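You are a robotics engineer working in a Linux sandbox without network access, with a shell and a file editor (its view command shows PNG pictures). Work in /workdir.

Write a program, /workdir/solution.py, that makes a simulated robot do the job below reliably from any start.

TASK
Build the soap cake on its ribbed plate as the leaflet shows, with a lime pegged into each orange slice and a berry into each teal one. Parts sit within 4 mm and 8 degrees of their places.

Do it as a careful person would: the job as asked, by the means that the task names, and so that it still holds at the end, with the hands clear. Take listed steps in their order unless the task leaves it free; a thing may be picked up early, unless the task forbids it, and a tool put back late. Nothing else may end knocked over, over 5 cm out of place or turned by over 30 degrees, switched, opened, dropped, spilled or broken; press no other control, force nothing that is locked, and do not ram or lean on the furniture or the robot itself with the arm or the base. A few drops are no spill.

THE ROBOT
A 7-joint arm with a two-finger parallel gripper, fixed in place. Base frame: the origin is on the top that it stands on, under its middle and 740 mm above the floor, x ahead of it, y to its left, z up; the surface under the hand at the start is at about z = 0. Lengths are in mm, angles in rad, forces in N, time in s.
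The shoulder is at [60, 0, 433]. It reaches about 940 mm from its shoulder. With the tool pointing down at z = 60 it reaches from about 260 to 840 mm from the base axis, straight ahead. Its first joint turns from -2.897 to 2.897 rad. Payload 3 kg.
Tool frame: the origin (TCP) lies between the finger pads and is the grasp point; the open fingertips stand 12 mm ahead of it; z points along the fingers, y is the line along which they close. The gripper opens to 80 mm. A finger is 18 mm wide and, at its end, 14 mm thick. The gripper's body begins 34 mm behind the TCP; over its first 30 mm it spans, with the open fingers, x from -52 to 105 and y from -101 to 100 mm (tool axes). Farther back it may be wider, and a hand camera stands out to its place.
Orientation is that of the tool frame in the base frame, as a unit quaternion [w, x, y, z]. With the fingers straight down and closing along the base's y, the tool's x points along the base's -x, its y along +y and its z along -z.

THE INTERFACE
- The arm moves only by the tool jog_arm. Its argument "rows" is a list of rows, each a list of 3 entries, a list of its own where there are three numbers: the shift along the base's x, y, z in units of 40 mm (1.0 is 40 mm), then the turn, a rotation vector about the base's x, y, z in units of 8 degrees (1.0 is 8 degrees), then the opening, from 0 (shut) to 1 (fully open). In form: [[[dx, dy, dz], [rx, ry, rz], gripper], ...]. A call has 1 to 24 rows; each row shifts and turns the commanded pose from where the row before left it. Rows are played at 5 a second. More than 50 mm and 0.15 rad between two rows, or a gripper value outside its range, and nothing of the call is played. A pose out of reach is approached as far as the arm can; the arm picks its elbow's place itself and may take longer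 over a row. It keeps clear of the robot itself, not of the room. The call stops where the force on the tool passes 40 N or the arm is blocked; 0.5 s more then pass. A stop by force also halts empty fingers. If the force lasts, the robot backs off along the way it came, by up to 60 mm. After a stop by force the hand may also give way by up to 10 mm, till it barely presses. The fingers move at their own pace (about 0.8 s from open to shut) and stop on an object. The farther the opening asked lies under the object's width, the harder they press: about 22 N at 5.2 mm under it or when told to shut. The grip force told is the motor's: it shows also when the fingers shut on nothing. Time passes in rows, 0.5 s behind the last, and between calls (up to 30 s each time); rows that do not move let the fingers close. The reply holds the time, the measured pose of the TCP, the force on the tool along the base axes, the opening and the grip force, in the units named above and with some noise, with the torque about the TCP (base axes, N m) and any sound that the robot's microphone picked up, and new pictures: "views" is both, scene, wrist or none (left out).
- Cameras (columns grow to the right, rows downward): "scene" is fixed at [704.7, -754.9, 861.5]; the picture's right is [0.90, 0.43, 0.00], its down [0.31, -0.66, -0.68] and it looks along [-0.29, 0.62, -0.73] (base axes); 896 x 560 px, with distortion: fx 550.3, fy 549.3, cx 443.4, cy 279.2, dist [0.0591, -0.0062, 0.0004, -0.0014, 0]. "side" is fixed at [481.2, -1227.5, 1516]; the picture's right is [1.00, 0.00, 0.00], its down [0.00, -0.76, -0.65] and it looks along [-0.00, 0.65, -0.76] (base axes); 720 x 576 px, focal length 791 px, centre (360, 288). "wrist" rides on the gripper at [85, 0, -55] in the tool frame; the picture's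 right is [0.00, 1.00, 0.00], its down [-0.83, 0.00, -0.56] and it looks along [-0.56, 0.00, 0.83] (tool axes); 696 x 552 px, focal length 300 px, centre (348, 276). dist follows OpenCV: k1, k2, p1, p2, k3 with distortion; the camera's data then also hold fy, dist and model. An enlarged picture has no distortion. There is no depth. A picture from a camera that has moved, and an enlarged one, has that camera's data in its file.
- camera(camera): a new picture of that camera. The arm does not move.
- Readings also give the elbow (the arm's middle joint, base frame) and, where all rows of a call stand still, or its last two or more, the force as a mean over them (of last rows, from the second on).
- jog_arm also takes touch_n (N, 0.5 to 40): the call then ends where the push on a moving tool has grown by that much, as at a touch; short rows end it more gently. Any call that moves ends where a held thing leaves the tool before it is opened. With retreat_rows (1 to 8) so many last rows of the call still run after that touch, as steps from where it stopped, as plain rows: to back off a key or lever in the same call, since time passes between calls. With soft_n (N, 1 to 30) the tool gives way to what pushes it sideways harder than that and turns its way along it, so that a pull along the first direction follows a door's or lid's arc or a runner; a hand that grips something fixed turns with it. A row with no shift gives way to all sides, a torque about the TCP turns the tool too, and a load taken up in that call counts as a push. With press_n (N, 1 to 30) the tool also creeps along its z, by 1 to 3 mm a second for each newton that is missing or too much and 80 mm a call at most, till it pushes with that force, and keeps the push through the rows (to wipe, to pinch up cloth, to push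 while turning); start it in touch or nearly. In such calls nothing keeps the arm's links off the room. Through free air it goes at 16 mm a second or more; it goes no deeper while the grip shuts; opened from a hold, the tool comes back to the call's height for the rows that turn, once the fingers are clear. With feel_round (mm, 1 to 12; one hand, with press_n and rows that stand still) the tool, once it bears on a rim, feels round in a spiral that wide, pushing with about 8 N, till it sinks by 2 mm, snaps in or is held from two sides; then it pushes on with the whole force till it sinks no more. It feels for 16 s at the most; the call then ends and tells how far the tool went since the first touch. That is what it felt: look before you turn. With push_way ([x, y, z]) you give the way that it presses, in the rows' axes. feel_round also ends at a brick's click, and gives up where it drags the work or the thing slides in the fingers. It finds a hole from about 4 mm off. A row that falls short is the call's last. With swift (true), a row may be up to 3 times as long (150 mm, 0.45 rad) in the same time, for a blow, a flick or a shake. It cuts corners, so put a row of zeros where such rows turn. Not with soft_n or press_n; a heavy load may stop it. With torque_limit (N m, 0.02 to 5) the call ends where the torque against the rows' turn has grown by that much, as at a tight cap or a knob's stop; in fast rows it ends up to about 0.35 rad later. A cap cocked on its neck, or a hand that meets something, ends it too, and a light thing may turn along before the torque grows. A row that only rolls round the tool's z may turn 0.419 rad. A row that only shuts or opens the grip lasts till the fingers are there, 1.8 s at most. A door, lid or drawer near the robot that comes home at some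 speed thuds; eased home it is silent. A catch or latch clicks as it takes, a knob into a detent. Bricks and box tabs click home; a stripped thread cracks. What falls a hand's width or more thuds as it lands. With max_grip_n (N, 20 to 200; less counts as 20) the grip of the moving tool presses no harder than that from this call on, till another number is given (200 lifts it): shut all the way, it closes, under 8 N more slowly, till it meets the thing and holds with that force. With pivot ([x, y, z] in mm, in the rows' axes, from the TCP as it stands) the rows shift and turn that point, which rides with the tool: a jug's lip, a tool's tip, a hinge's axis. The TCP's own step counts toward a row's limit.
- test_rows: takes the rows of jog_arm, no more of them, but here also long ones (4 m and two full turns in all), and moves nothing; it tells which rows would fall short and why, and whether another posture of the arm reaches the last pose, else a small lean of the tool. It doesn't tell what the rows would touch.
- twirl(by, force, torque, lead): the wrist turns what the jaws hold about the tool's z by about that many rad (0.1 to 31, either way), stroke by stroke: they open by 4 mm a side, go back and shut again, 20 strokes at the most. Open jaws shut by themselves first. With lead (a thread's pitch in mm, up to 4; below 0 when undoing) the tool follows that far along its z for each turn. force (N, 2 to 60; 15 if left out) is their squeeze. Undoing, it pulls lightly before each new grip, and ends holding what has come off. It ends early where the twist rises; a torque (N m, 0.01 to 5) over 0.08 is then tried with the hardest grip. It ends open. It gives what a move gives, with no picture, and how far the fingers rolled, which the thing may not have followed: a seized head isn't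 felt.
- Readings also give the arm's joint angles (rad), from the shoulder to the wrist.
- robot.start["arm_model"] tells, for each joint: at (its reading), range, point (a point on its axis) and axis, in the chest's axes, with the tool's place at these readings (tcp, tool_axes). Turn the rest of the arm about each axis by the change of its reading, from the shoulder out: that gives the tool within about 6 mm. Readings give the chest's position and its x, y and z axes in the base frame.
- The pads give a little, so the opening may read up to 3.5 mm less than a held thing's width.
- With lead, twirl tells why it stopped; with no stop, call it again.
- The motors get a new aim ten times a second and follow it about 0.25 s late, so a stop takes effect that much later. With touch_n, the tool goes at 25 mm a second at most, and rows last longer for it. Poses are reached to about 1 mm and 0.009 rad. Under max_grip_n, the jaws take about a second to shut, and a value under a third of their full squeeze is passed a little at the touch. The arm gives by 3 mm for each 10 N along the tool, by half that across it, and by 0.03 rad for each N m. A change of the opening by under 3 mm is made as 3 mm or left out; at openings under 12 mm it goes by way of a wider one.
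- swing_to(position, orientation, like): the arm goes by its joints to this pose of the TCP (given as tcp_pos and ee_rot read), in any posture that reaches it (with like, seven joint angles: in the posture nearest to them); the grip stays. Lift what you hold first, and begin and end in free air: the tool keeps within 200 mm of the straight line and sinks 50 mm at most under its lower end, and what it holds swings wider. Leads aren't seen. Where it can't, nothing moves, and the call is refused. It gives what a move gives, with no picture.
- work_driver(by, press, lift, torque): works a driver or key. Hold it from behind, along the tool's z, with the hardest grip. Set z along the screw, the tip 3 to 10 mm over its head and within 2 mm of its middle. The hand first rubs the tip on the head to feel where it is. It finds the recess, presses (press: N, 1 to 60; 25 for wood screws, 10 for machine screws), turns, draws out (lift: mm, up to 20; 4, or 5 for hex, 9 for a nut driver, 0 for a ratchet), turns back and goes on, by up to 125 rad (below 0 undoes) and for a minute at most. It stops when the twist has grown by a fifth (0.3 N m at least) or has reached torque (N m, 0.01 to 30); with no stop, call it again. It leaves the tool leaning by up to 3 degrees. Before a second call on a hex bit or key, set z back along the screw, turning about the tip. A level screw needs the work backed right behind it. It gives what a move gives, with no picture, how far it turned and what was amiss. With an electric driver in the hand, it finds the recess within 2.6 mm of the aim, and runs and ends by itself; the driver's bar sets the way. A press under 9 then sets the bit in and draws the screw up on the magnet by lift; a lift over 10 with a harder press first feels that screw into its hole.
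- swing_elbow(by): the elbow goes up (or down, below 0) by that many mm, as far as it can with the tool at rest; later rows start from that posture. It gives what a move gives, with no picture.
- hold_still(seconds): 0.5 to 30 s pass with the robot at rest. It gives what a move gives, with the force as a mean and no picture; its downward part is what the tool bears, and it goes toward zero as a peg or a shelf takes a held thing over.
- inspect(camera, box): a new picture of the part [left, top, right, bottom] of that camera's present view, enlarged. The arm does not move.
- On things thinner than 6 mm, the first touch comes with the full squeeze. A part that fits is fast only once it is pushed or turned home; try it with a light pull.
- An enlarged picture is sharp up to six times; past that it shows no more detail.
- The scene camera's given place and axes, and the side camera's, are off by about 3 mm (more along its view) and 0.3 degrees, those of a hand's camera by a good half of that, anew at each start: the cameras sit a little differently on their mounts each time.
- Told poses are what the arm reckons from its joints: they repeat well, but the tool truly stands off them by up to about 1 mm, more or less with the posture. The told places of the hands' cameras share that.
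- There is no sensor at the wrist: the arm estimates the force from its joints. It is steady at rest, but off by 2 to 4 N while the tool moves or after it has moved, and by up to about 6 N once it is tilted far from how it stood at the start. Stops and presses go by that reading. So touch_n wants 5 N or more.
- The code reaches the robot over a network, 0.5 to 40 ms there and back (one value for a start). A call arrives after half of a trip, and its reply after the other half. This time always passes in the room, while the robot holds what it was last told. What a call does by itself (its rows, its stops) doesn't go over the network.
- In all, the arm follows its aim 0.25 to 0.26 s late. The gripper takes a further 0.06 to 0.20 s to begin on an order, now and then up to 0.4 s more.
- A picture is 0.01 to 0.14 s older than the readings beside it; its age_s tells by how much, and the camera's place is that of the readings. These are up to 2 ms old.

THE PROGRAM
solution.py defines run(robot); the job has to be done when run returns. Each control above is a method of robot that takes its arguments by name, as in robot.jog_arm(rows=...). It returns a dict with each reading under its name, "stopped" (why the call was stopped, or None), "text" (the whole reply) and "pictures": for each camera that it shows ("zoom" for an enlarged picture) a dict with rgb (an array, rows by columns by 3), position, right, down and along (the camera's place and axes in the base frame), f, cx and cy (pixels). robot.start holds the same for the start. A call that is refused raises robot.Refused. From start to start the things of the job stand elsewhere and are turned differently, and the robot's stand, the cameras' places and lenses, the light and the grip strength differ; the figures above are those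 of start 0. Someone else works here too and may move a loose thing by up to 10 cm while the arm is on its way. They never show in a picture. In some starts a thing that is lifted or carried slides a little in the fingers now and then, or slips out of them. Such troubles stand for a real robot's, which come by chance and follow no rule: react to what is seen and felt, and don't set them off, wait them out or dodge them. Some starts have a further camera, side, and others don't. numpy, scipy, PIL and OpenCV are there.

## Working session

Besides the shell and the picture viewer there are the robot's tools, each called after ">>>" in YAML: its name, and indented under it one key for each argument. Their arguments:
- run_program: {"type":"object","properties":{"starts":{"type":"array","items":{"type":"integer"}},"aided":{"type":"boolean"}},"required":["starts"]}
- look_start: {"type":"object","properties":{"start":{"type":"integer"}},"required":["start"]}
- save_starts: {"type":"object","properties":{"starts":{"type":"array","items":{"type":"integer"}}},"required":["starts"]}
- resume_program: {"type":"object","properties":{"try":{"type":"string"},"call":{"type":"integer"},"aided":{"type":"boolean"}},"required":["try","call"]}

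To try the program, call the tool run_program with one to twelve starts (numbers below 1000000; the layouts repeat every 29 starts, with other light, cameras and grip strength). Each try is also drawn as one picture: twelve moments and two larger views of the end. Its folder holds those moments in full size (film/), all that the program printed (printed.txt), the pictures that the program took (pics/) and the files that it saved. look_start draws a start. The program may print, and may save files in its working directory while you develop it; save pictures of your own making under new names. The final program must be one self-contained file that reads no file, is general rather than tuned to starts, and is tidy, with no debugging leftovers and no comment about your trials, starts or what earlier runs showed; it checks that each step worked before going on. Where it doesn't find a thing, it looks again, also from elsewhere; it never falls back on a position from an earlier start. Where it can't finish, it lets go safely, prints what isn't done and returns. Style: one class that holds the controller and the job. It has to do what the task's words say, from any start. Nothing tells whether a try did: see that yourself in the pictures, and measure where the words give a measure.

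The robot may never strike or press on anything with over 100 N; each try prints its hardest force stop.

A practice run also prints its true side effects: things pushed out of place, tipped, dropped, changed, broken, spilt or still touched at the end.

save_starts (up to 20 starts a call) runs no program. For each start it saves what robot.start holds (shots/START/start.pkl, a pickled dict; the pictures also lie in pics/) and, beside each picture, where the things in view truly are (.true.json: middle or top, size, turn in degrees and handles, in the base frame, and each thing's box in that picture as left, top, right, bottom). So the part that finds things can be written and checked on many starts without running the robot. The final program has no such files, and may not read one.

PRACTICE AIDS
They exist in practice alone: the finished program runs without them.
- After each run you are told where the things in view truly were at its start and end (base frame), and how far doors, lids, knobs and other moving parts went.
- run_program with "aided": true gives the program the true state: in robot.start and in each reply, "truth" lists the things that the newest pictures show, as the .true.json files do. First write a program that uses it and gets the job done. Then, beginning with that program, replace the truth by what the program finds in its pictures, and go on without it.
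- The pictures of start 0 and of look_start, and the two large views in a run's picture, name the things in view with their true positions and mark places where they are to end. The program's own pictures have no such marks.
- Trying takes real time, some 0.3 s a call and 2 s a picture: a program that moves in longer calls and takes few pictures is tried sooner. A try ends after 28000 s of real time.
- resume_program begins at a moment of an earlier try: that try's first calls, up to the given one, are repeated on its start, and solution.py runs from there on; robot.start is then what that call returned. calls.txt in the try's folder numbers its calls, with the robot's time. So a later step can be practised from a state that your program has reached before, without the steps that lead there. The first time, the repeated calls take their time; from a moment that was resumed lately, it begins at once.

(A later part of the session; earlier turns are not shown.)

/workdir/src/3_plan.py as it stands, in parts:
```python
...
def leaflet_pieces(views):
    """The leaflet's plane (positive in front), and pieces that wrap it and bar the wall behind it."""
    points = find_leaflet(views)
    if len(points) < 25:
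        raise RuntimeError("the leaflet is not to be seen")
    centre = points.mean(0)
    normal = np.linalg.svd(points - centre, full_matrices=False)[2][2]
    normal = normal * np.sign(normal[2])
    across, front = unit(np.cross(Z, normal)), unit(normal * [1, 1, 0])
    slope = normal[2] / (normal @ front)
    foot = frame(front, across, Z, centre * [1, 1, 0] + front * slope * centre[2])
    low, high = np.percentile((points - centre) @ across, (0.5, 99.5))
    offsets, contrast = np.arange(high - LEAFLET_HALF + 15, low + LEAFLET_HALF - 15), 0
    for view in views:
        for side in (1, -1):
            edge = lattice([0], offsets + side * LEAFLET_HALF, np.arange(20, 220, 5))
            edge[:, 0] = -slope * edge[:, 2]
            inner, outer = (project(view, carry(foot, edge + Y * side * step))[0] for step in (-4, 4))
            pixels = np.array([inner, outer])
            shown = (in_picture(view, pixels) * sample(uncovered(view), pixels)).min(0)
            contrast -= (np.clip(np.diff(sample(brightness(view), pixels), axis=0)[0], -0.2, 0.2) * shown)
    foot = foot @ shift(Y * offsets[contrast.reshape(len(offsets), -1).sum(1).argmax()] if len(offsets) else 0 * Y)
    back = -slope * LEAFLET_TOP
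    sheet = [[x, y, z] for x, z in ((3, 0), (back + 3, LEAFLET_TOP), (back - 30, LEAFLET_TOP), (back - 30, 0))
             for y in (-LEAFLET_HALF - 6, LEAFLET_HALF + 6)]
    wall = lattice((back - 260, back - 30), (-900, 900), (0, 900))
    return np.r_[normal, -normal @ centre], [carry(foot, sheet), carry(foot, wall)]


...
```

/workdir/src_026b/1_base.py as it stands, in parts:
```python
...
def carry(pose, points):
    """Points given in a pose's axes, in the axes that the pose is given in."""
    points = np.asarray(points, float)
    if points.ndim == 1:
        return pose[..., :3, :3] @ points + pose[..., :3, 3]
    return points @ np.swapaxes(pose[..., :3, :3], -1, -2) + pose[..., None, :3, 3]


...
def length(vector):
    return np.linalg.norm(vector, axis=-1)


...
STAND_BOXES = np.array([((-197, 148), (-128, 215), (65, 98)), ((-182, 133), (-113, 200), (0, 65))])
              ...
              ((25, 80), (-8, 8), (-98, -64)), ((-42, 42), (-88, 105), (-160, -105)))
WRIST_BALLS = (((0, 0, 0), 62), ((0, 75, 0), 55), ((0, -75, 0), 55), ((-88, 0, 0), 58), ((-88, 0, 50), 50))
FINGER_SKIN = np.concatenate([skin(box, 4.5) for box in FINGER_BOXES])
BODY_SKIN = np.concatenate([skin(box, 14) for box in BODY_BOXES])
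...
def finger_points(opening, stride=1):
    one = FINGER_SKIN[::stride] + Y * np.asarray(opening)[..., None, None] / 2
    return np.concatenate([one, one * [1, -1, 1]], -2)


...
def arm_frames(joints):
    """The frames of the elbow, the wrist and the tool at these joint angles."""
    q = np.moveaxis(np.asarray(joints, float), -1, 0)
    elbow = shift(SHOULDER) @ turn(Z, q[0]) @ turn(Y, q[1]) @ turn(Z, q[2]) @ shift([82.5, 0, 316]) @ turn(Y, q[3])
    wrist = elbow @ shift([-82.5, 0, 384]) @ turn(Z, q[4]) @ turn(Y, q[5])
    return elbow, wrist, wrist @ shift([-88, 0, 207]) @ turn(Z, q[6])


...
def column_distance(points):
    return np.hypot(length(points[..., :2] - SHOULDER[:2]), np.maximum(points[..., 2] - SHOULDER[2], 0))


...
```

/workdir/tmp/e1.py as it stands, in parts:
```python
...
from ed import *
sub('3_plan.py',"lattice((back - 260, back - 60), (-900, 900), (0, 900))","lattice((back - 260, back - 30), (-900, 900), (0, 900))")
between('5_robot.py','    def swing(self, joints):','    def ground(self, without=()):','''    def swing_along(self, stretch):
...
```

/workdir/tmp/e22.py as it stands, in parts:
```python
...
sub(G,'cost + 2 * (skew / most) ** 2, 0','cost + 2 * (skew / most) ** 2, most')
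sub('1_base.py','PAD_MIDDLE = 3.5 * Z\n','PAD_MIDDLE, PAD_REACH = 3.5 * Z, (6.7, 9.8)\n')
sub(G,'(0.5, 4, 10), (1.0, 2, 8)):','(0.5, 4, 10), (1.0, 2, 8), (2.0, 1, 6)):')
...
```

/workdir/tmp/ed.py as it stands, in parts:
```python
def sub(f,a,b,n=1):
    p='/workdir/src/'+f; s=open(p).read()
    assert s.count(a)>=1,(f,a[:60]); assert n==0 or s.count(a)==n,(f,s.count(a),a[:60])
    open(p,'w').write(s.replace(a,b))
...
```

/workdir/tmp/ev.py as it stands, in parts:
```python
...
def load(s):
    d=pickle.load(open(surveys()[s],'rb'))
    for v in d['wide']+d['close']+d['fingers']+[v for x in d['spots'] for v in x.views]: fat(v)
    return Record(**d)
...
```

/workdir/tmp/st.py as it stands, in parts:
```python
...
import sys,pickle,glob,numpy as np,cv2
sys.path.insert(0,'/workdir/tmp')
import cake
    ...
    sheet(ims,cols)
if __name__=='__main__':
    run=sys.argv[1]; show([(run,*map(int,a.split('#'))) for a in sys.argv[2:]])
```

```bash
cd /workdir && python - <<'E'
import sys; sys.path.insert(0,'/workdir/tmp')
from ed import *
sub('3_plan.py',"back - 30), (-900, 900)","back - 48), (-900, 900)")
sub('1_base.py',"WRIST_BALLS = (((0, 0, 0), 62), ((0, 75, 0), 55), ((0, -75, 0), 55), ((-88, 0, 0), 58), ((-88, 0, 50), 50))",
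"WRIST_BALLS = (((0, 0, 0), 62), ((0, 75, 0), 55), ((0, -75, 0), 55),\n               ((-88, 0, -42), 56), ((-88, 0, 0), 58), ((-88, 0, 50), 50))")
E
sh tmp/build.sh; cat > tmp/q14.py <<'E'
import sys; sys.path.insert(0,'/workdir/tmp')
from st import *
import json,re,glob
REF=[];ACC=[]
for f in sorted(glob.glob('/workdir/runs/02[3-9]_start*/log.txt')):
    for l in open(f):
        if 'REFUSED swing_to' in l:
            m=re.findall(r'\[[^\]]*\]',l)
            if len(m)==2: REF.append([json.loads(x) for x in m])
for f in glob.glob('/workdir/runs/*/swings.txt'):
    ACC+=[json.loads('['+l.replace('] [','],[')+']') for l in open(f)]
REF=np.unique(np.array(REF),axis=0);ACC=np.array(ACC)
def feats(a,b):
    q=np.linspace(a,b,15); e,w,t=arm_frames(q); H=carry(t,np.r_[BODY_SKIN,finger_points(60,3)])
    col=column_distance(H); col=np.where(H[...,2]>98,col,999).min(-1)
    stand=np.min([length(H-np.clip(H,*box.T)) for box in STAND_BOXES],0).min(-1)
    # hand against forearm
    E=np.linalg.inv(e); L=carry(E,H) if False else np.einsum('nij,nkj->nki',E[:,:3,:3],H)+E[:,None,:3,3]
    fore=np.hypot(length(L[...,:2]-[-82.5,0]),np.maximum(L[...,2]-330,0)+np.maximum(-L[...,2],0)).min(-1)
    wc=column_distance(w[:,:3,3])
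    return col,stand,fore,wc
if __name__=='__main__':
    print(len(REF),len(ACC))
    for a,b in REF:
        f=feats(a,b); print(a,b,' | '.join(f'{x[0]:.0f} {x.min():.0f} {x[-1]:.0f}' for x in f))
E
python tmp/q14.py
```

```text
178 1839
[-2.61  0.75  1.77  3.   -0.73  1.07 -2.33] [-2.03  1.09  1.67  2.95 -0.98  1.45 -2.39] 166 163 163 | 119 119 146 | 89 82 82 | 224 224 241
[-2.56  0.92  1.76  2.97 -0.79  1.22 -2.21] [-1.98  1.19  1.69  2.92 -0.98  1.53 -2.33] 171 170 173 | 139 139 164 | 77 74 74 | 234 234 251
[-2.54  0.84  1.75  2.98 -0.77  1.13 -2.24] [-1.97  1.15  1.67  2.92 -0.99  1.49 -2.34] 173 171 174 | 132 132 159 | 82 77 77 | 231 231 251
[-2.5   1.5   1.83  2.89 -0.84  1.74 -1.92] [-2.49  1.46  1.57  2.92 -1.09  1.64 -1.94] 171 171 171 | 202 139 139 | 47 47 52 | 260 251 251
[-2.49  1.39  2.17  2.76 -0.5   1.81 -1.95] [-2.48  1.44  1.57  2.91 -1.08  1.62 -1.94] 177 175 175 | 299 140 140 | 44 44 53 | 302 254 254
[-2.48  0.81  1.79  2.96 -0.82  1.24 -2.51] [-2.38  1.42  1.58  2.9  -1.14  1.73 -2.23] 170 170 172 | 133 133 135 | 96 59 59 | 238 238 257
[-2.48  1.41  2.17  2.76 -0.5   1.82 -1.94] [-2.49  1.45  1.57  2.92 -1.09  1.63 -1.94] 175 172 172 | 300 139 139 | 43 43 52 | 302 251 251
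[-2.48  1.48  1.83  2.88 -0.84  1.73 -1.92] [-2.48  1.44  1.53  2.92 -1.12  1.61 -1.94] 175 171 171 | 203 131 131 | 48 48 53 | 264 250 250
[-2.48  1.48  1.88  2.88 -0.88  1.89 -2.28] [-2.47  1.45  1.57  2.92 -1.18  1.78 -2.29] 164 163 163 | 199 124 124 | 57 57 62 | 264 251 251
[-2.47  0.81  1.78  2.96 -0.83  1.24 -2.52] [-2.11  1.47  1.59  2.9  -1.18  1.82 -2.33] 170 167 169 | 132 132 150 | 96 64 64 | 238 238 257
[-2.46  0.94  1.77  2.95 -0.87  1.34 -2.44] [-2.1   1.43  1.63  2.9  -1.13  1.79 -2.33] 171 169 170 | 142 142 158 | 88 65 65 | 241 241 257
[-2.4   1.49  1.87  2.87 -0.88  1.87 -2.2 ] [-2.41  1.44  1.67  2.91 -1.06  1.77 -2.23] 170 168 168 | 204 152 152 | 51 51 58 | 267 254 254
[-2.39  1.5   2.17  2.74 -0.6   2.05 -2.2 ] [-2.47  1.45  1.57  2.92 -1.18  1.78 -2.29] 164 163 163 | 293 124 124 | 44 44 62 | 309 251 251
[-2.38  1.5   2.17  2.74 -0.6   2.05 -2.2 ] [-2.47  1.45  1.57  2.92 -1.18  1.78 -2.29] 164 163 163 | 294 124 124 | 44 44 62 | 309 251 251
[-2.37  1.07  1.77  2.92 -0.88  1.44 -2.34] [-2.03  1.44  1.67  2.88 -1.07  1.79 -2.27] 178 176 176 | 162 162 173 | 78 60 60 | 251 251 264
[-2.37  1.49  1.86  2.86 -0.88  1.87 -2.18] [-2.37  1.44  1.61  2.9  -1.11  1.75 -2.21] 172 171 171 | 205 143 143 | 50 50 57 | 270 257 257
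[-2.28  0.7   1.76  2.94 -0.72  1.09 -2.45] [-1.92  1.44  1.54  2.85 -1.18  1.73 -2.21] 183 183 189 | 142 142 157 | 96 58 58 | 244 244 273
[-2.26  0.75  1.72  2.94 -0.78  1.13 -2.41] [-1.92  1.44  1.54  2.85 -1.18  1.73 -2.21] 180 180 189 | 138 138 157 | 92 58 58 | 244 244 273
[-2.24  0.78  1.83  2.97 -0.84  1.25 -2.63] [-2.38  1.42  1.58  2.89 -1.14  1.73 -2.23] 166 166 175 | 147 136 136 | 102 59 59 | 234 234 260
[-2.24  0.78  1.84  2.97 -0.85  1.24 -2.63] [-2.38  1.42  1.58  2.9  -1.14  1.73 -2.23] 168 168 172 | 149 135 135 | 102 59 59 | 234 234 257
[-2.23  0.79  1.83  2.97 -0.85  1.25 -2.62] [-2.11  1.47  1.59  2.9  -1.18  1.82 -2.33] 167 167 169 | 148 148 150 | 102 64 64 | 234 234 257
[-2.22  0.41  1.76  2.88 -1.02  0.7  -3.44] [-1.53  0.21  0.98  2.91 -0.78  0.56 -3.36] 209 176 176 | 186 111 111 | 116 116 118 | 263 245 245
[-2.15 -0.4   1.67  2.79 -2.2  -0.5   0.22] [-1.53 -0.03  0.85  2.77 -1.18 -0.22  0.14] 131 131 264 | 137 137 269 | 96 96 105 | 291 291 299
[-2.15  0.79  1.89  2.96 -0.92  1.32 -2.86] [-2.51  1.43  1.57  2.89 -1.2   1.79 -2.36] 172 172 172 | 151 123 123 | 111 68 68 | 238 238 260
[-2.14  1.35  1.9   2.92 -1.01  1.43 -1.6 ] [-2.    1.03  1.47  2.93 -1.32  1.02 -1.58] 181 181 183 | 234 158 158 | 66 66 81 | 251 244 244
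[-2.13  0.74  1.86  2.99 -0.74  1.18 -2.6 ] [-1.45  1.43  1.57  2.9  -1.24  1.82 -2.46] 163 162 170 | 146 120 120 | 102 75 75 | 228 228 257
[-2.12  1.48  1.88  2.87 -0.9   1.91 -2.32] [-2.12  1.47  1.58  2.91 -1.19  1.82 -2.33] 166 165 165 | 215 146 146 | 60 60 64 | 267 254 254
[-2.11  0.5   1.84  2.99 -0.78  0.65 -2.22] [-1.36  1.14  1.57  2.88 -1.33  1.3  -2.48] 215 215 227 | 176 141 141 | 95 92 92 | 227 227 263
[-2.09  0.37  1.81  2.99 -0.78  0.58 -2.64] [-1.69  0.92  1.71  2.95 -1.04  1.25 -2.65] 216 184 184 | 178 138 138 | 111 103 103 | 226 226 241
[-2.08  0.52  2.24  3.02 -0.36  0.92 -1.11] [-1.7   1.45  1.42  2.94 -1.1   1.64  1.21] 133 107 113 | 153 109 109 | 82 63 63 | 218 218 241
[-2.07  0.39  1.75  3.01 -0.7   0.47 -1.96] [-1.8   0.92  1.7   2.95 -0.99  1.04 -2.08] 184 184 209 | 160 160 174 | 95 79 79 | 218 218 241
[-2.06  0.89  1.83  2.95 -0.8   1.3  -2.49] [-1.41  1.45  1.63  2.87 -1.17  1.85 -2.44] 174 174 179 | 165 138 138 | 93 72 72 | 241 241 267
[-2.05  0.82  1.82  2.95 -0.78  1.23 -2.52] [-1.4   1.45  1.59  2.86 -1.21  1.84 -2.44] 177 176 182 | 161 131 131 | 96 73 73 | 241 241 270
[-2.04  1.38  2.23  2.75 -0.76  1.76 -2.33] [-1.99  1.05  1.52  2.93 -1.34  1.17 -2.31] 213 211 211 | 331 174 174 | 66 66 85 | 305 245 245
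[-2.03  1.47  1.87  2.88 -0.87  1.86 -2.24] [-2.04  1.44  1.67  2.91 -1.06  1.78 -2.25] 166 166 166 | 214 167 167 | 55 55 59 | 264 254 254
[-2.02  1.39  2.22  2.75 -0.76  1.76 -2.31] [-1.97  1.1   1.51  2.92 -1.36  1.21 -2.29] 213 213 214 | 330 178 178 | 65 65 82 | 305 249 249
[-1.99  0.73  1.72  2.91 -0.79  1.16 -2.53] [-2.53  1.46  1.5   2.92 -1.16  1.64 -1.98] 189 168 168 | 157 120 120 | 98 52 52 | 254 250 250
[-1.99  0.73  1.73  2.92 -0.79  1.15 -2.53] [-1.92  1.44  1.54  2.85 -1.18  1.73 -2.21] 187 186 189 | 156 156 157 | 99 58 58 | 251 251 273
[-1.98  1.47  1.91  2.86 -0.97  1.99 -2.59] [-1.98  1.44  1.65  2.9  -1.21  1.88 -2.59] 172 172 173 | 213 152 152 | 79 79 83 | 270 257 257
[-1.96  0.85  1.84  2.95 -0.89  1.35 -2.7 ] [-2.06  1.43  1.62  2.86 -1.13  1.79 -2.33] 170 170 182 | 151 151 165 | 104 65 65 | 241 241 270
[-1.95  1.47  2.18  2.75 -0.78  1.75 -1.85] [-1.98  1.21  1.53  2.92 -1.33  1.26 -1.89] 215 214 214 | 324 173 173 | 48 48 69 | 305 250 250
[-1.93  0.56  0.94  2.23  2.52 -0.36 -2.38] [-1.25 -0.06  0.17  2.87  0.67  0.54  0.66] 315 216 216 | 205 148 148 | 98 98 106 | 460 266 266
[-1.93  1.    1.85  2.94 -0.92  1.48 -2.62] [-2.05  1.43  1.67  2.87 -1.08  1.8  -2.31] 170 170 178 | 163 163 173 | 96 63 63 | 244 244 267
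[-1.92  0.63  1.91  2.99 -0.7   0.82 -2.28] [-1.54  1.45  1.66  2.89 -1.27  1.61 -2.19] 209 206 216 | 174 174 174 | 94 61 61 | 228 228 260
[-1.91  0.4   0.52  2.33  2.16 -0.48 -2.08] [-0.95  0.48 -0.11  2.46  1.2  -0.16 -1.88] 298 298 327 | 214 214 223 | 95 95 100 | 431 377 377
[-1.89  1.01  1.84  2.94 -0.91  1.48 -2.58] [-2.3   1.45  1.66  2.88 -1.05  1.75 -2.15] 169 169 178 | 162 162 163 | 94 53 53 | 244 244 264
[-1.88  0.53  2.01  3.   -0.72  0.93 -2.89] [-1.29  1.46  1.6   2.91 -1.3   1.91 -2.67] 184 162 162 | 137 118 118 | 116 87 87 | 225 225 254
[-1.85  1.43  1.9   2.86 -0.92  1.92 -2.46] [-1.84  1.46  1.63  2.9  -1.18  1.87 -2.44] 171 168 168 | 211 148 148 | 72 72 72 | 270 257 257
[-1.82  1.48  1.89  2.87 -0.92  1.94 -2.42] [-1.82  1.46  1.69  2.9  -1.11  1.86 -2.42] 166 166 168 | 209 162 162 | 68 68 70 | 267 257 257
[-1.8   0.7   1.91  2.97 -0.91  1.24 -2.9 ] [-1.62  1.46  1.61  2.9  -1.26  1.9  -2.61] 169 168 170 | 138 137 137 | 113 84 84 | 234 234 257
[-1.79  1.36  2.21  2.74 -0.59  2.   -2.43] [-1.78  1.45  1.69  2.9  -1.1   1.85 -2.38] 167 167 167 | 299 161 161 | 67 67 68 | 309 257 257
[-1.78  0.68  2.    2.96 -0.78  0.95 -2.54] [-1.74  1.06  1.71  2.95 -0.94  1.3  -0.66] 217 133 133 | 176 153 153 | 103 71 92 | 238 238 241
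[-1.77  0.25  2.29  3.02 -0.5   0.43  0.46] [-1.13  0.87  1.32  2.95 -1.21  0.7   1.83] 175 161 161 | 135 78 78 | 112 94 94 | 217 217 229
[-1.72  1.09  1.48  2.95 -0.55  0.96  1.43] [-1.3   0.76  0.8   2.96 -0.84  0.42  1.25] 153 105 105 | 153 42 42 | 89 89 98 | 238 188 188
[-1.71  0.53  1.75  2.95 -0.84  0.69 -2.26] [-1.08  1.09  1.58  2.89 -1.32  1.27 -2.58] 227 222 224 | 183 105 105 | 96 96 99 | 240 240 260
[-1.71  1.46  1.4   2.49  2.17 -0.39 -2.1 ] [-2.27  1.08  1.94  2.84  0.4   0.96 -0.05] 258 219 219 | 205 205 318 | 97 97 119 | 381 277 277
[-1.65  0.1   2.23  2.99 -0.76  0.54 -0.26] [-1.39  0.49  1.78  2.97 -0.99  0.62  0.78] 167 167 174 | 98 98 134 | 117 101 101 | 225 225 234
[-1.64  0.71  1.82  2.93 -0.91  1.23 -2.83] [-2.11  0.88  1.59  2.84 -1.34  1.11 -3.26] 185 185 208 | 138 138 184 | 111 111 117 | 247 247 276
[-1.63  0.61  1.91  2.98 -0.79  1.13 -2.81] [-1.45  1.44  1.57  2.91 -1.24  1.82 -2.46] 168 167 167 | 119 118 118 | 112 75 75 | 231 231 254
[-1.63  0.62  1.9   2.98 -0.81  1.13 -2.82] [-2.2   1.43  1.52  2.87 -1.16  1.67 -2.1 ] 169 169 182 | 120 120 139 | 113 54 54 | 231 231 266
[-1.62  1.43  2.17  2.72 -0.79  1.74 -1.95] [-1.64  1.23  1.53  2.89 -1.34  1.3  -1.96] 226 224 224 | 330 181 181 | 47 47 67 | 315 260 260
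[-1.61  1.48  1.9   2.85 -0.98  2.01 -2.61] [-1.62  1.46  1.62  2.9  -1.26  1.91 -2.61] 170 169 169 | 207 139 139 | 80 80 83 | 273 257 257
[-1.59  0.68  1.85  2.97 -0.86  1.18 -2.77] [-2.21  1.44  1.52  2.87 -1.16  1.67 -2.1 ] 170 170 182 | 121 121 140 | 110 54 54 | 234 234 266
[-1.59  1.46  2.28  2.82 -0.65  1.84  0.88] [-1.48  1.2   1.77  2.89 -1.07  1.43  0.91] 123 123 161 | 299 177 177 | 61 61 74 | 283 260 260
[-1.55  1.71  1.64  2.38  2.63 -0.56 -2.08] [-2.77  1.26  2.56  2.96 -0.2   1.59  1.14] 261 109 109 | 298 291 291 | 93 64 64 | 418 238 238
[-1.54  0.64  0.91  2.74  2.08 -0.46 -1.67] [-0.82  0.35  0.54  2.62  1.3   0.08 -1.37] 101 101 281 | 20 20 184 | 96 96 101 | 285 285 337
[-1.54  0.73  1.78  2.93 -0.9   1.23 -2.75] [-1.44  1.44  1.57  2.87 -1.24  1.83 -2.48] 181 180 180 | 128 127 127 | 108 76 76 | 247 247 267
[-1.54  0.99  1.85  2.91 -0.95  1.26  0.81] [-1.37  0.93  1.26  2.96 -1.48  1.03  0.93] 161 118 118 | 176 75 75 | 84 84 86 | 254 222 222
[-1.54  1.    1.2   2.7  -0.83  1.47 -2.69] [-2.47  1.45  1.57  2.92 -1.18  1.78 -2.29] 162 158 163 | 97 96 124 | 100 62 62 | 307 251 251
[-1.53  0.7   1.83  2.93 -0.84  1.22 -2.75] [-1.45  1.44  1.57  2.91 -1.24  1.82 -2.46] 181 167 167 | 130 118 118 | 108 75 75 | 247 247 254
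[-1.52  0.2   2.08  2.99 -0.68  0.45 -1.52] [-1.14  0.75  1.53  2.92 -1.34  1.11  0.09] 176 162 165 | 128 98 98 | 96 92 118 | 226 226 248
[-1.52  1.45  1.89  2.83 -0.97  1.97 -2.56] [-1.51  1.42  1.59  2.87 -1.25  1.85 -2.56] 183 182 182 | 207 135 135 | 78 78 82 | 280 267 267
[-1.51  0.45  1.84  2.94 -0.84  0.71 -2.78] [-1.19  0.96  1.74  2.9  -1.05  1.32 -2.75] 229 204 204 | 144 126 126 | 115 107 107 | 244 244 257
[-1.5   0.56  0.45  2.33  1.57 -0.4  -2.39] [ 0.01  0.55 -0.73  2.6   0.24  0.16 -1.68] 326 317 317 | 223 177 177 | 97 97 100 | 419 334 334
[-1.47  0.32  1.85  2.95 -0.93  0.35 -2.65] [-1.15  0.63  1.54  2.89 -1.32  0.64 -2.31] 260 258 258 | 163 138 138 | 111 98 98 | 240 240 258
[-1.47  1.72  1.61  2.38  2.71 -0.56 -2.05] [-2.6   1.37  2.44  2.96 -0.3   1.6   1.35] 251 104 104 | 293 293 293 | 93 68 68 | 418 238 238
[-1.45  1.46  1.88  2.83 -0.95  1.95 -2.48] [-1.44  1.44  1.57  2.87 -1.24  1.84 -2.48] 181 179 179 | 203 127 127 | 73 73 76 | 280 267 267
[-1.41 -0.03  0.74  2.78 -1.14 -0.21  0.1 ] [-0.91  0.33  0.04  2.76 -0.16  0.07  0.07] 263 259 259 | 268 126 126 | 106 106 112 | 296 283 283
[-1.41  0.24  1.7   3.03 -0.62  0.5   0.47] [-1.15  0.34  1.35  2.95 -0.98  0.45 -0.84] 137 137 169 | 101 101 113 | 112 101 101 | 209 209 233
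[-1.41  0.4   0.73  2.89 -1.78  0.27 -0.51] [-2.14 -0.45  1.65  2.8  -2.14 -0.53  0.16] 134 131 131 | 73 73 136 | 110 95 95 | 237 237 288
[-1.41  0.83  1.55  2.82 -0.29  1.51  0.76] [-2.28  1.48  2.38  2.96 -0.37  1.67  1.43] 124 100 100 | 156 156 293 | 80 64 67 | 282 238 238
[-1.4   0.56  2.02  2.95 -0.75  1.01 -2.97] [-0.88  1.46  1.65  2.86 -1.26  1.93 -2.71] 201 174 174 | 124 120 120 | 117 89 89 | 241 241 270
[-1.37  1.62  1.61  2.39  2.7  -0.57 -2.3 ] [-2.67  1.26  2.62  2.96 -0.26  1.6   0.95] 261 113 113 | 275 275 294 | 93 67 67 | 415 238 238
[-1.28  0.22  1.78  2.96 -0.84  0.28 -2.61] [-1.21  0.49  1.65  2.94 -1.09  0.69 -1.26] 257 175 175 | 136 126 126 | 109 90 90 | 235 235 242
[-1.28  0.86  1.27  2.23  2.07 -0.58 -0.44] [-0.27 -0.2   0.    2.4   0.    0.94  0.88] 327 327 372 | 279 279 419 | 93 90 90 | 460 412 412
[-1.28  1.66  1.68  2.38  2.57 -0.54 -2.04] [-2.57  1.16  2.66  2.95 -0.11  1.53  1.02] 269 118 118 | 289 289 293 | 93 67 67 | 418 241 241
[-1.22  1.48  1.91  2.87 -0.98  2.   -2.59] [-1.21  1.47  1.61  2.91 -1.26  1.9  -2.59] 169 169 169 | 192 116 116 | 79 79 82 | 267 254 254
[-1.22  1.72  1.56  2.37  2.84 -0.56 -2.19] [-2.32  1.44  2.4   2.96 -0.35  1.66  1.39] 248 101 101 | 267 267 292 | 93 67 67 | 421 238 238
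[-1.21  0.46  1.83  2.95 -0.88  0.72 -2.84] [-1.22  1.16  1.55  2.85 -1.33  1.3  -2.36] 223 223 238 | 104 104 133 | 116 84 84 | 241 241 273
[-1.21  1.58  1.73  2.4   2.48 -0.56 -1.64] [-2.5   1.13  2.67  2.95 -0.13  1.37  1.29] 257 126 126 | 283 283 301 | 93 75 75 | 412 241 241
[-1.21  1.65  1.67  2.37  2.57 -0.56 -2.07] [-2.5   1.17  2.64  2.94 -0.15  1.51  1.  ] 271 129 129 | 277 277 298 | 93 69 69 | 421 244 244
[-1.18  0.63  0.9   2.72  2.14 -0.48 -1.82] [-1.73  0.85  1.42  2.78  1.27  0.24 -0.93] 100 100 258 | 58 58 205 | 95 95 101 | 293 292 293
[-1.13  0.78  1.    2.73  2.14 -0.47 -1.43] [-1.95  1.02  1.78  2.84  0.97  0.56 -0.14] 111 111 261 | 51 50 299 | 95 95 119 | 288 277 277
[-1.13  0.78  1.04  2.75  2.13 -0.46 -1.34] [-1.86  1.08  1.74  2.85  0.91  0.57  0.01] 102 102 253 | 51 51 295 | 95 95 119 | 283 273 273
[-1.03  0.45  0.16  2.2   2.32 -0.21 -2.92] [-1.16  0.18  0.22  2.62  1.16  0.17 -0.78] 338 315 315 | 245 205 205 | 105 101 104 | 466 344 344
[-1.    0.66  0.31  2.13  2.15 -0.57 -3.65] [-1.08  0.42  0.26  2.37  1.66 -0.2  -2.21] 317 313 337 | 183 183 242 | 93 93 100 | 472 415 415
[-0.97  0.35  1.61  2.9  -0.64  0.65 -1.02] [-1.31  0.77  1.6   2.89 -1.36  0.75 -2.4 ] 183 183 262 | 99 99 165 | 92 88 100 | 255 255 260
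[-0.92  0.68  0.98  2.78  2.07 -0.44 -1.46] [-1.8   0.97  1.8   2.87  0.91  0.58 -0.26] 105 105 259 | 56 56 272 | 96 96 117 | 273 267 267
[-0.9   0.76  1.04  2.76  2.17 -0.46 -1.4 ] [-1.61  1.1   1.72  2.86  0.91  0.6  -0.01] 99 99 249 | 44 44 265 | 95 95 119 | 281 270 270
[-0.9   0.77  1.03  2.76  2.14 -0.45 -1.37] [-0.47 -0.11  0.58  2.63  1.49  0.08 -0.34] 99 99 306 | 44 44 339 | 96 96 111 | 279 279 343
[-0.82  0.79  1.    2.7   2.18 -0.48 -1.46] [-1.69  0.97  1.83  2.82  1.03  0.52 -0.22] 116 116 270 | 56 56 292 | 95 95 117 | 298 283 283
[-0.81  0.75  1.1   2.74  2.   -0.43 -0.97] [-1.65  0.94  1.89  2.85  0.93  0.47  0.16] 123 123 254 | 71 71 278 | 96 96 118 | 292 273 273
[-0.8   0.08  1.53  2.92 -0.06  0.59 -0.01] [-1.24  0.62  1.57  2.91 -1.33  0.66 -1.58] 171 170 209 | 81 81 165 | 119 91 91 | 247 247 252
[-0.74  0.62  0.9   2.76  2.25 -0.52  1.12] [-0.36  0.29  0.52  2.7   1.33 -0.08  1.19] 120 120 259 | 59 59 214 | 94 94 101 | 279 279 312
[-0.74  0.79  0.97  2.71  2.05 -0.45 -1.38] [-1.62  0.98  1.81  2.83  0.95  0.53 -0.19] 128 128 270 | 58 58 276 | 96 96 118 | 292 280 280
[-0.62  0.55  0.68  2.77  2.14 -0.44  0.88] [-0.45  0.17  0.34  2.58  1.07  0.25  0.88] 128 128 330 | 57 57 285 | 96 96 102 | 269 269 358
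[-0.61  0.22  1.29  2.95 -0.26  0.46  0.12] [-1.24  0.62  1.57  2.91 -1.33  0.66 -1.58] 166 165 209 | 63 63 165 | 118 91 91 | 234 234 252
[-0.58  0.36  0.49  2.86 -0.67  0.35 -1.51] [-1.35  0.46  1.04  2.96 -1.27  0.57 -2.44] 169 167 169 | 105 99 99 | 98 95 104 | 246 218 218
[-0.57  0.57  0.86  2.79  2.15 -0.4   1.34] [-0.15  0.28  0.46  2.78  1.25 -0.05  1.42] 127 127 239 | 65 65 178 | 97 97 101 | 268 268 283
[-0.52  0.55  0.82  2.78  2.19 -0.38  1.3 ] [-0.15  0.26  0.47  2.78  1.29 -0.05  1.4 ] 128 128 240 | 67 67 182 | 97 97 101 | 272 272 284
[-0.4   0.08  1.28  2.86  1.57  0.14  0.49] [-0.39 -0.54  1.54  2.92  1.27  0.59  1.52] 200 200 211 | 116 113 113 | 109 97 97 | 268 249 249
[-0.4   0.38  0.42  2.74 -0.31  0.29  0.88] [-0.95  0.39  0.87  2.96 -0.78  0.33  1.02] 258 162 162 | 169 109 109 | 102 99 99 | 289 215 215
[-0.37 -0.55  1.1   2.96  0.84  0.98 -0.08] [-0.27 -0.67  1.68  2.87  1.03  0.66  1.58] 172 172 212 | 153 87 87 | 119 91 96 | 238 238 263
[-0.34 -0.51  1.12  2.96  1.12  0.82 -2.61] [-0.33 -0.58  1.23  2.96  1.13  0.76 -1.52] 179 178 197 | 148 148 149 | 108 86 89 | 238 238 238
[-0.3  -0.53  1.19  2.96  1.09  0.71 -1.5 ] [-0.31 -0.65  1.35  2.96  1.15  0.7  -0.43] 199 187 190 | 150 150 160 | 90 89 112 | 238 238 238
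[-0.15 -0.2  -0.59  2.96 -0.3   0.29 -3.21] [ 0.06 -0.57 -1.25  2.96 -1.13  0.66 -1.31] 273 185 185 | 218 156 156 | 116 91 91 | 238 238 238
[-0.14  0.3   0.37  2.8  -0.73  0.32 -0.24] [-0.56  0.28  0.8   2.94 -1.46  0.46  0.09] 225 133 133 | 118 55 55 | 115 115 118 | 273 228 228
[-0.12 -0.28  0.28  2.9   0.81  1.08  0.35] [-0.14 -0.89  0.19  2.89  0.58  1.64  0.66] 174 119 119 | 184 184 295 | 112 82 82 | 257 257 260
[-0.09 -0.54  0.9   2.99  0.59  0.73 -1.76] [-0.14 -0.65  1.01  2.96  0.59  1.03 -0.55] 180 151 151 | 172 156 156 | 89 83 104 | 228 228 238
[-0.07 -0.59  0.92  2.97  0.52  1.   -0.49] [-0.3  -0.74  1.07  2.96  0.89  1.18 -0.07] 149 147 172 | 153 153 165 | 107 107 117 | 234 234 238
[0.01 0.07 0.75 2.19 0.47 0.71 1.27] [-0.44 -0.67  1.63  2.91  1.05  0.7   1.73] 458 207 207 | 404 105 105 | 93 93 95 | 471 251 251
[ 0.04  0.22 -0.19  3.03 -1.77  0.22 -1.19] [ 0.76  0.38 -0.78  2.96 -2.05 -0.03 -0.85] 112 100 100 | 53 42 44 | 100 100 102 | 190 190 213
[ 0.11  0.36 -0.32  2.74 -0.88  0.06 -0.53] [ 0.16  0.35 -0.69  2.95 -2.03 -0.14 -1.69] 237 106 106 | 163 48 48 | 107 101 101 | 289 217 217
[ 0.22 -0.33  0.75  2.93  0.43  0.57  0.56] [-0.39 -0.54  1.54  2.92  1.27  0.59  1.52] 229 208 211 | 171 113 113 | 109 94 97 | 247 247 249
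[ 0.22  0.4  -0.31  2.73 -0.93  0.02 -0.29] [ 0.24  0.4  -0.55  2.93 -2.02 -0.18 -1.33] 233 101 101 | 159 42 42 | 110 100 100 | 288 217 217
[ 0.23  0.72 -0.98  2.75 -2.07 -0.5   1.57] [ 1.13  0.95 -1.83  2.84 -0.92  0.54  0.4 ] 101 101 272 | 38 38 253 | 94 94 114 | 282 277 277
[ 0.26  0.66 -0.75  2.77 -2.15 -0.48 -1.13] [ 0.39  0.18 -0.46  2.8  -1.35  0.02  0.1 ] 107 107 210 | 20 20 166 | 95 95 111 | 262 262 282
[ 0.28  0.67 -0.74  2.78 -2.14 -0.45 -1.18] [ 0.18  0.28 -0.56  2.71 -1.47 -0.01  0.13] 102 102 223 | 16 16 177 | 96 96 111 | 257 257 310
[ 0.29  0.05 -0.58  2.3  -0.58  0.76 -1.12] [ 0.1  -0.55 -1.27  2.96 -1.13  0.58 -2.08] 413 242 242 | 410 179 179 | 87 87 93 | 441 238 238
[ 0.37 -0.12  0.44  2.96  0.24  0.22 -3.36] [-0.42 -0.71  1.3   2.96  1.13  0.71 -3.32] 280 216 216 | 165 165 209 | 114 114 118 | 237 237 238
[ 0.42  0.36 -0.31  2.75 -0.77  0.26 -0.16] [ 0.81  0.39 -0.83  2.96 -2.03 -0.05 -0.87] 229 102 102 | 139 46 46 | 115 102 102 | 285 214 214
[ 0.43  0.8  -1.09  2.69 -2.07 -0.45  1.07] [ 1.27  0.94 -1.88  2.81 -0.99  0.45 -0.1 ] 129 129 255 | 46 46 280 | 96 96 118 | 308 286 286
[ 0.44  0.47 -0.53  2.86 -2.02 -0.3  -0.96] [ 0.94  0.38 -0.87  2.82 -0.96 -0.06  0.11] 119 114 227 | 41 41 158 | 99 99 109 | 236 236 269
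[ 0.45 -0.69  0.14  2.93  0.11  0.85  0.1 ] [-0.29 -0.62  0.97  2.64  0.55  0.99  1.81] 201 201 294 | 286 286 299 | 119 86 87 | 247 247 340
[ 0.45  0.64 -0.88  2.75 -2.21 -0.52 -1.14] [ 0.62  0.16 -0.61  2.78 -1.47  0.07  0.35] 124 124 217 | 49 49 171 | 94 94 110 | 280 280 291
[ 0.56  0.98 -0.82  2.38 -2.3  -0.22  1.26] [ 0.33  0.05 -0.    2.76 -0.57  0.35 -1.46] 191 191 267 | 84 84 228 | 100 98 98 | 378 301 301
[ 0.64 -0.2   0.    2.4  -0.    0.94 -0.1 ] [-0.17 -0.78  0.79  2.93  0.67  1.27  0.01] 357 170 170 | 389 215 215 | 119 116 116 | 412 247 247
[ 0.72  1.68 -1.68  2.45 -2.33 -0.57  2.06] [ 0.53  0.86 -0.84  2.61 -1.45 -0.11  0.3 ] 268 188 191 | 233 65 85 | 93 93 107 | 398 311 311
[ 0.72  1.68 -1.68  2.45 -2.33 -0.57  2.06] [ 1.12  0.82 -1.84  2.84 -1.12  0.54  0.54] 268 266 266 | 233 232 232 | 93 93 110 | 398 277 277
[ 0.73 -0.32 -0.29  2.8  -0.7   0.65  1.81] [ 1.42  0.5  -0.7   2.78  0.43 -0.04  1.14] 262 259 259 | 272 164 170 | 95 95 101 | 289 270 270
[ 0.73  0.77 -0.99  2.75 -2.03 -0.45  1.26] [ 1.61  0.99 -1.82  2.86 -0.94  0.55  0.09] 113 113 245 | 51 51 273 | 96 96 119 | 280 270 270
[ 0.77 -0.09 -0.56  2.48 -0.62  0.74 -0.78] [ 1.36 -0.62 -1.28  2.96 -1.17  0.72 -1.2 ] 350 181 181 | 367 191 191 | 99 88 88 | 389 238 238
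[ 0.8   0.44 -0.5   2.42 -1.9  -0.19 -0.06] [ 0.43  0.32 -0.16  2.67 -0.88  0.17 -1.18] 277 268 268 | 202 194 194 | 106 100 100 | 400 318 318
[ 0.83  0.75 -0.93  2.75 -2.16 -0.47 -0.82] [ 1.68  1.03 -1.74  2.86 -0.96  0.61 -2.12] 119 119 275 | 48 48 293 | 95 94 94 | 276 270 270
[ 0.85  1.6  -1.74  2.39 -2.43 -0.54  1.6 ] [ 2.11  1.09 -2.67  2.94  0.09  1.35 -1.27] 253 130 130 | 277 277 292 | 93 66 66 | 415 244 244
[ 0.92 -0.79 -0.83  2.97 -0.3   1.43  0.58] [ 1.34 -0.05 -1.05  2.94  0.19  1.59  0.13] 107 39 39 | 198 128 128 | 94 94 109 | 234 234 241
[ 0.92 -0.04 -0.44  2.48 -0.49  0.77 -1.4 ] [ 1.86 -0.52 -1.32  2.96 -1.06  0.78 -3.17] 351 190 190 | 340 112 112 | 88 87 120 | 389 237 237
[ 1.03 -0.13 -0.77  2.89  0.48  1.78  0.33] [ 1.58  0.67 -1.17  2.91  0.89  1.9  -0.08] 74 22 23 | 177 90 90 | 98 98 101 | 260 237 237
[ 1.18  1.68 -1.67  2.4  -2.58 -0.57  2.  ] [ 2.5   1.21 -2.66  2.96  0.15  1.55 -1.08] 247 113 113 | 275 275 295 | 93 58 58 | 412 238 238
[ 1.19 -0.13 -0.92  2.94 -1.03  0.23 -2.66] [ 1.66 -0.68 -1.5   2.96 -1.31  0.7  -2.54] 254 233 233 | 170 151 151 | 110 106 106 | 243 236 236
[ 1.21  0.8  -0.96  2.28 -2.14 -0.53  0.32] [ 0.97  0.57 -0.64  2.54 -1.07 -0.32  0.77] 269 269 317 | 195 174 204 | 95 95 99 | 438 351 351
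[ 1.22 -0.44 -1.04  2.95 -0.08  1.52  0.39] [ 1.11 -0.52 -0.93  2.95 -0.07  1.61  0.43] 80 77 77 | 161 161 181 | 102 98 98 | 241 241 241
[ 1.28  1.72 -1.59  2.38 -2.74 -0.56 -0.07] [ 2.53  1.32 -2.56  2.96  0.24  1.7  -3.42] 278 120 120 | 299 288 288 | 94 88 102 | 418 238 238
[ 1.32  0.67 -0.96  2.63  0.44  1.5  -0.8 ] [ 2.2   1.47 -1.85  2.86  0.84  2.03 -0.78] 142 109 109 | 92 92 200 | 76 60 60 | 327 270 270
[ 1.34  0.76 -1.08  2.75 -2.1  -0.46  1.24] [ 2.08  1.04 -1.77  2.85 -0.89  0.54 -0.07] 110 110 242 | 56 56 287 | 96 96 119 | 287 273 273
[ 1.4  -0.04 -0.9   2.81 -1.6   0.17 -1.47] [ 1.95 -0.57 -1.59  2.9  -1.29  0.59 -1.96] 254 248 248 | 192 152 152 | 100 92 92 | 286 255 255
[ 1.51  0.63 -1.32  2.84  0.11  1.35 -1.92] [ 2.04  1.46 -2.2   2.74  0.65  2.27 -0.51] 118 109 130 | 101 101 293 | 65 42 72 | 270 270 309
[ 1.55  0.45 -1.12  2.67  0.35  1.12  1.12] [ 2.38  1.13 -1.76  2.56  0.24  0.87  1.35] 191 191 323 | 147 147 352 | 81 81 90 | 326 326 365
[ 1.61  1.19 -1.8   2.66 -1.98  0.13 -1.07] [ 1.9   0.81 -1.99  2.89 -1.09  0.81 -2.12] 291 266 266 | 334 296 296 | 101 88 88 | 334 260 260
[ 1.62  0.86 -1.22  2.73  0.48  1.55 -0.98] [ 2.32  1.49 -1.81  2.88  0.78  1.9  -1.04] 115 105 105 | 109 109 195 | 62 44 44 | 300 264 264
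[ 1.63  0.86 -1.2   2.56 -0.72  0.56 -0.41] [ 2.49  1.07 -1.8   2.96 -1.17 -0.09 -0.78] 303 192 192 | 242 230 249 | 113 102 102 | 357 238 238
[ 1.67  1.73 -1.66  2.4  -2.56 -0.57  1.84] [ 2.81  1.32 -2.46  2.95  0.32  1.54 -1.37] 240 114 114 | 286 286 294 | 93 59 59 | 412 241 241
[ 1.68  0.74 -0.96  2.47  0.22  0.28 -0.4 ] [ 2.45  1.13 -1.25  2.83  1.04 -0.    0.7 ] 372 257 257 | 235 202 225 | 112 104 104 | 379 265 265
[ 1.78  0.93 -1.77  2.82  0.22  1.18 -0.22] [ 2.4   1.27 -2.57  2.96  0.23  1.57 -1.2 ] 177 110 110 | 214 214 294 | 115 55 55 | 283 238 238
[ 1.82  0.88 -1.79  2.85  0.09  1.23 -2.92] [ 2.6   1.26 -2.63  2.96  0.19  1.68 -3.32] 207 121 121 | 201 201 287 | 114 106 106 | 273 238 238
[ 1.82  0.9  -1.8   2.81  0.18  1.17 -0.18] [ 2.49  1.21 -2.65  2.96  0.15  1.56 -1.12] 182 108 108 | 224 224 294 | 116 56 56 | 286 238 238
[ 1.82  1.11 -1.43  2.22  0.43  1.71 -0.41] [ 2.42  1.45 -2.19  2.72  0.7   1.93 -0.83] 315 149 149 | 274 274 304 | 96 59 59 | 463 315 315
[ 2.02 -0.41 -1.25  2.95 -0.99  0.68 -3.39] [ 1.57 -0.62 -1.34  2.96 -1.17  0.62 -2.59] 189 189 247 | 99 99 175 | 117 109 109 | 241 238 238
[ 2.04  1.05 -1.46  2.64 -2.02 -0.01  0.11] [ 2.34  1.34 -2.03  2.66 -2.11 -0.53  0.01] 220 194 194 | 227 227 342 | 111 96 96 | 339 334 334
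[ 2.12  0.23 -1.54  2.88 -0.43  1.19 -2.55] [ 2.06 -0.44 -1.29  2.94 -1.04  0.71 -3.36] 165 164 191 | 105 83 100 | 99 99 118 | 261 244 244
[ 2.14  0.39 -1.3   2.95  0.19  0.66 -1.73] [ 2.65  1.01 -1.41  2.92  1.21  1.07 -1.22] 136 128 159 | 99 84 87 | 91 76 76 | 232 232 245
[ 2.24  1.69 -2.15  2.69  0.78  2.12 -1.02] [ 2.49  1.45 -1.66  2.9   1.21  1.71 -0.81] 148 142 142 | 303 154 154 | 35 35 68 | 324 257 257
[ 2.26  1.72 -2.01  2.74  0.92  2.09 -1.03] [ 2.19  1.   -1.77  2.81  0.27  1.63 -1.8 ] 151 126 127 | 263 210 210 | 36 34 55 | 309 286 286
[ 2.26  1.73 -2.02  2.74  0.92  2.09 -1.02] [ 2.57  1.45 -1.64  2.92  1.18  1.61 -1.12] 150 143 143 | 266 151 151 | 36 36 54 | 309 251 251
[ 2.27  0.48 -1.22  2.93  1.16  0.56 -1.87] [ 2.55  0.83 -1.29  2.95  1.35  0.95 -0.91] 159 123 123 | 74 49 49 | 93 84 88 | 235 228 228
[ 2.4   0.32 -1.54  2.77 -1.53  0.63 -0.41] [ 2.18  1.38 -0.87  2.84  0.12 -0.33 -1.22] 226 194 194 | 191 102 103 | 113 98 98 | 299 211 211
[ 2.74  0.7  -2.35  2.95  0.3   1.44 -0.44] [ 2.3   1.44 -1.46  2.9   1.11  1.77 -1.01] 108 105 105 | 190 108 108 | 102 51 51 | 241 241 255
[ 2.76  0.54 -2.12  2.9  -1.65  0.44 -0.52] [ 2.47  0.96 -1.49  2.87 -0.77  0.05 -0.87] 193 193 225 | 250 190 190 | 110 102 102 | 257 257 264
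```

```bash
cd /workdir && cat tmp/sim.py | head -70; python - <<'E'
import json,cv2,numpy as np
ims=[]
for s in (2,24):
    d=json.load(open(f'/workdir/shots/{s}/pics/000_scene.true.json'))
    for t in d['things']:
        if t['centre'][0]<330 and abs(t['centre'][1])<260: print(s,t['name'],t['centre'],t['size'],t['yaw'],t['tilt'],t.get('box'))
    im=cv2.imread(f'/workdir/shots/{s}/pics/000_scene.png'); ims.append(im)
cv2.imwrite('/workdir/tmp/m0.png',np.hstack(ims))
E
```

```text
"""offline plan simulation from the first saved state of a layout (tmp/states/N.pkl -> path)"""
from st import *
import os,time,re
def first_state(s):
    fs=[f for f in glob.glob('/workdir/runs/*/dbg/*_state.pkl') if int(re.search(r'start(\d+)',f)[1])==s]
    best=None
    for run in sorted({f.split('/')[3][:3] for f in fs})[::-1]:
        n=min(int(os.path.basename(f)[:3]) for f in fs if f.split('/')[3][:3]==run); b=state(run,s,n)
        if best is None or len(b.parts)>len(best.parts): best=b
    h=best.furniture.height; old=np.abs(h-BOARD_TOP)<.2; h[old]=MAT_TOP; sg=np.sign(carry(np.linalg.inv(best.mat),best.plate[:3,3])[1]); paint(best.furniture,carry(best.mat@shift([-220.5*sg,31.7*sg,0]),slab((162,210),BOARD_TOP)))
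    return best
def desc(T): return f"lean {180-np.degrees(tilt(T)):.0f} cam {np.degrees(np.arcsin(np.clip(T[2,0],-1,1))):.0f} sl {np.degrees(np.arcsin(T[2,1])):.0f}"
def simulate(s,b,thr=5):
    T0=time.time(); n=0; idle=0; b.study=lambda spots:None; b.failed=[]; rng=np.random.default_rng(s)
    while b.empty_slots() and idle<7:
        n+=1; t0=time.time(); k=b.empty_slots()[0].kind; due=[p for p in b.loose_parts() if p.kind==k]
        if not due:
            sl=b.empty_slots()[0]; print('   missing',sl.kind); b.parts.append(Record(kind=sl.kind,pose=sl.pose)); continue
        try: part,pick=b.next_pick()
        except RuntimeError as e:
            print('   FAIL',e,[(middle(k,p.pose).round(),int(np.degrees(tilt(p.pose)))) for p in due],f'{time.time()-t0:.0f}s'); continue
        b.forget(part); d=pick.delivery; new=Record(kind=part.kind,pose=d.goal)
        oncake=length((d.goal-b.plate)[:2,3])<70
        if tilt(d.goal)>.01:
            r=min(RESTS[part.kind],key=lambda r:abs(tilt(r)-tilt(d.goal))); up=d.goal[2,:3]; cands=(r@turn(Z,steps(72 if part.kind in ROUND else 2)))[:,2,:3]; want=cands[(cands@up).argmax()]
            ax=np.cross(want,up); new.pose=d.goal@turn(unit(ax),np.arcsin(length(ax)))
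            if not oncake: new.pose[2,3]+=MAT_TOP-carry(new.pose,CORNERS[part.kind])[:,2].min()
        cake=any(sits_in(new,sl) for sl in b.slots); idle=0 if cake else idle+1
        if not oncake: new.pose=turned_in_place(part.kind,new.pose,Z*rng.normal()*.1)
        if pick.cost>thr or not cake or time.time()-t0>10:
            print(f"   {part.kind} {middle(part.kind,part.pose).round()} t{np.degrees(tilt(part.pose)):.0f} c{pick.cost:.1f} w{pick.width:.0f}/{pick.opening:.0f} [{desc(pick.tool)}] -> {'cake' if oncake else d.goal[:2,3].round()} t{np.degrees(tilt(d.goal)):.0f} [{desc(d.tool)}] up {d.raised:.1f} {time.time()-t0:.0f}s".replace('. ',' ').replace('.]',']').replace(' sl 0','').replace(' sl -0',''))
        b.parts.append(new); b.reading['joint angles']=d.hover
    print(s,'moves',n,'left',len(b.empty_slots()),round(time.time()-T0),'s',flush=True)
if __name__=='__main__':
    for s in map(int,sys.argv[1:]): simulate(s,first_state(s))
2 pegged soap lime [160.0, -79.0, 25.0] [14.0, 47.0, 33.0] 150.0 0 [584, 204, 591, 220]
2 soap berry [209.0, -104.0, 26.0] [19.0, 19.0, 33.0] -165.0 0 [558, 200, 567, 212]
2 pegged soap lime [224.0, -189.0, 25.0] [14.0, 47.0, 33.0] 26.0 0 [539, 178, 553, 193]
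24 pegged soap lime [166.0, -6.0, 25.0] [14.0, 47.0, 33.0] 15.0 0 None
24 soap berry [177.0, -97.0, 26.0] [19.0, 19.0, 33.0] 36.0 0 [562, 181, 572, 194]
24 pegged soap lime [257.0, -144.0, 25.0] [14.0, 47.0, 33.0] -158.0 0 None
```

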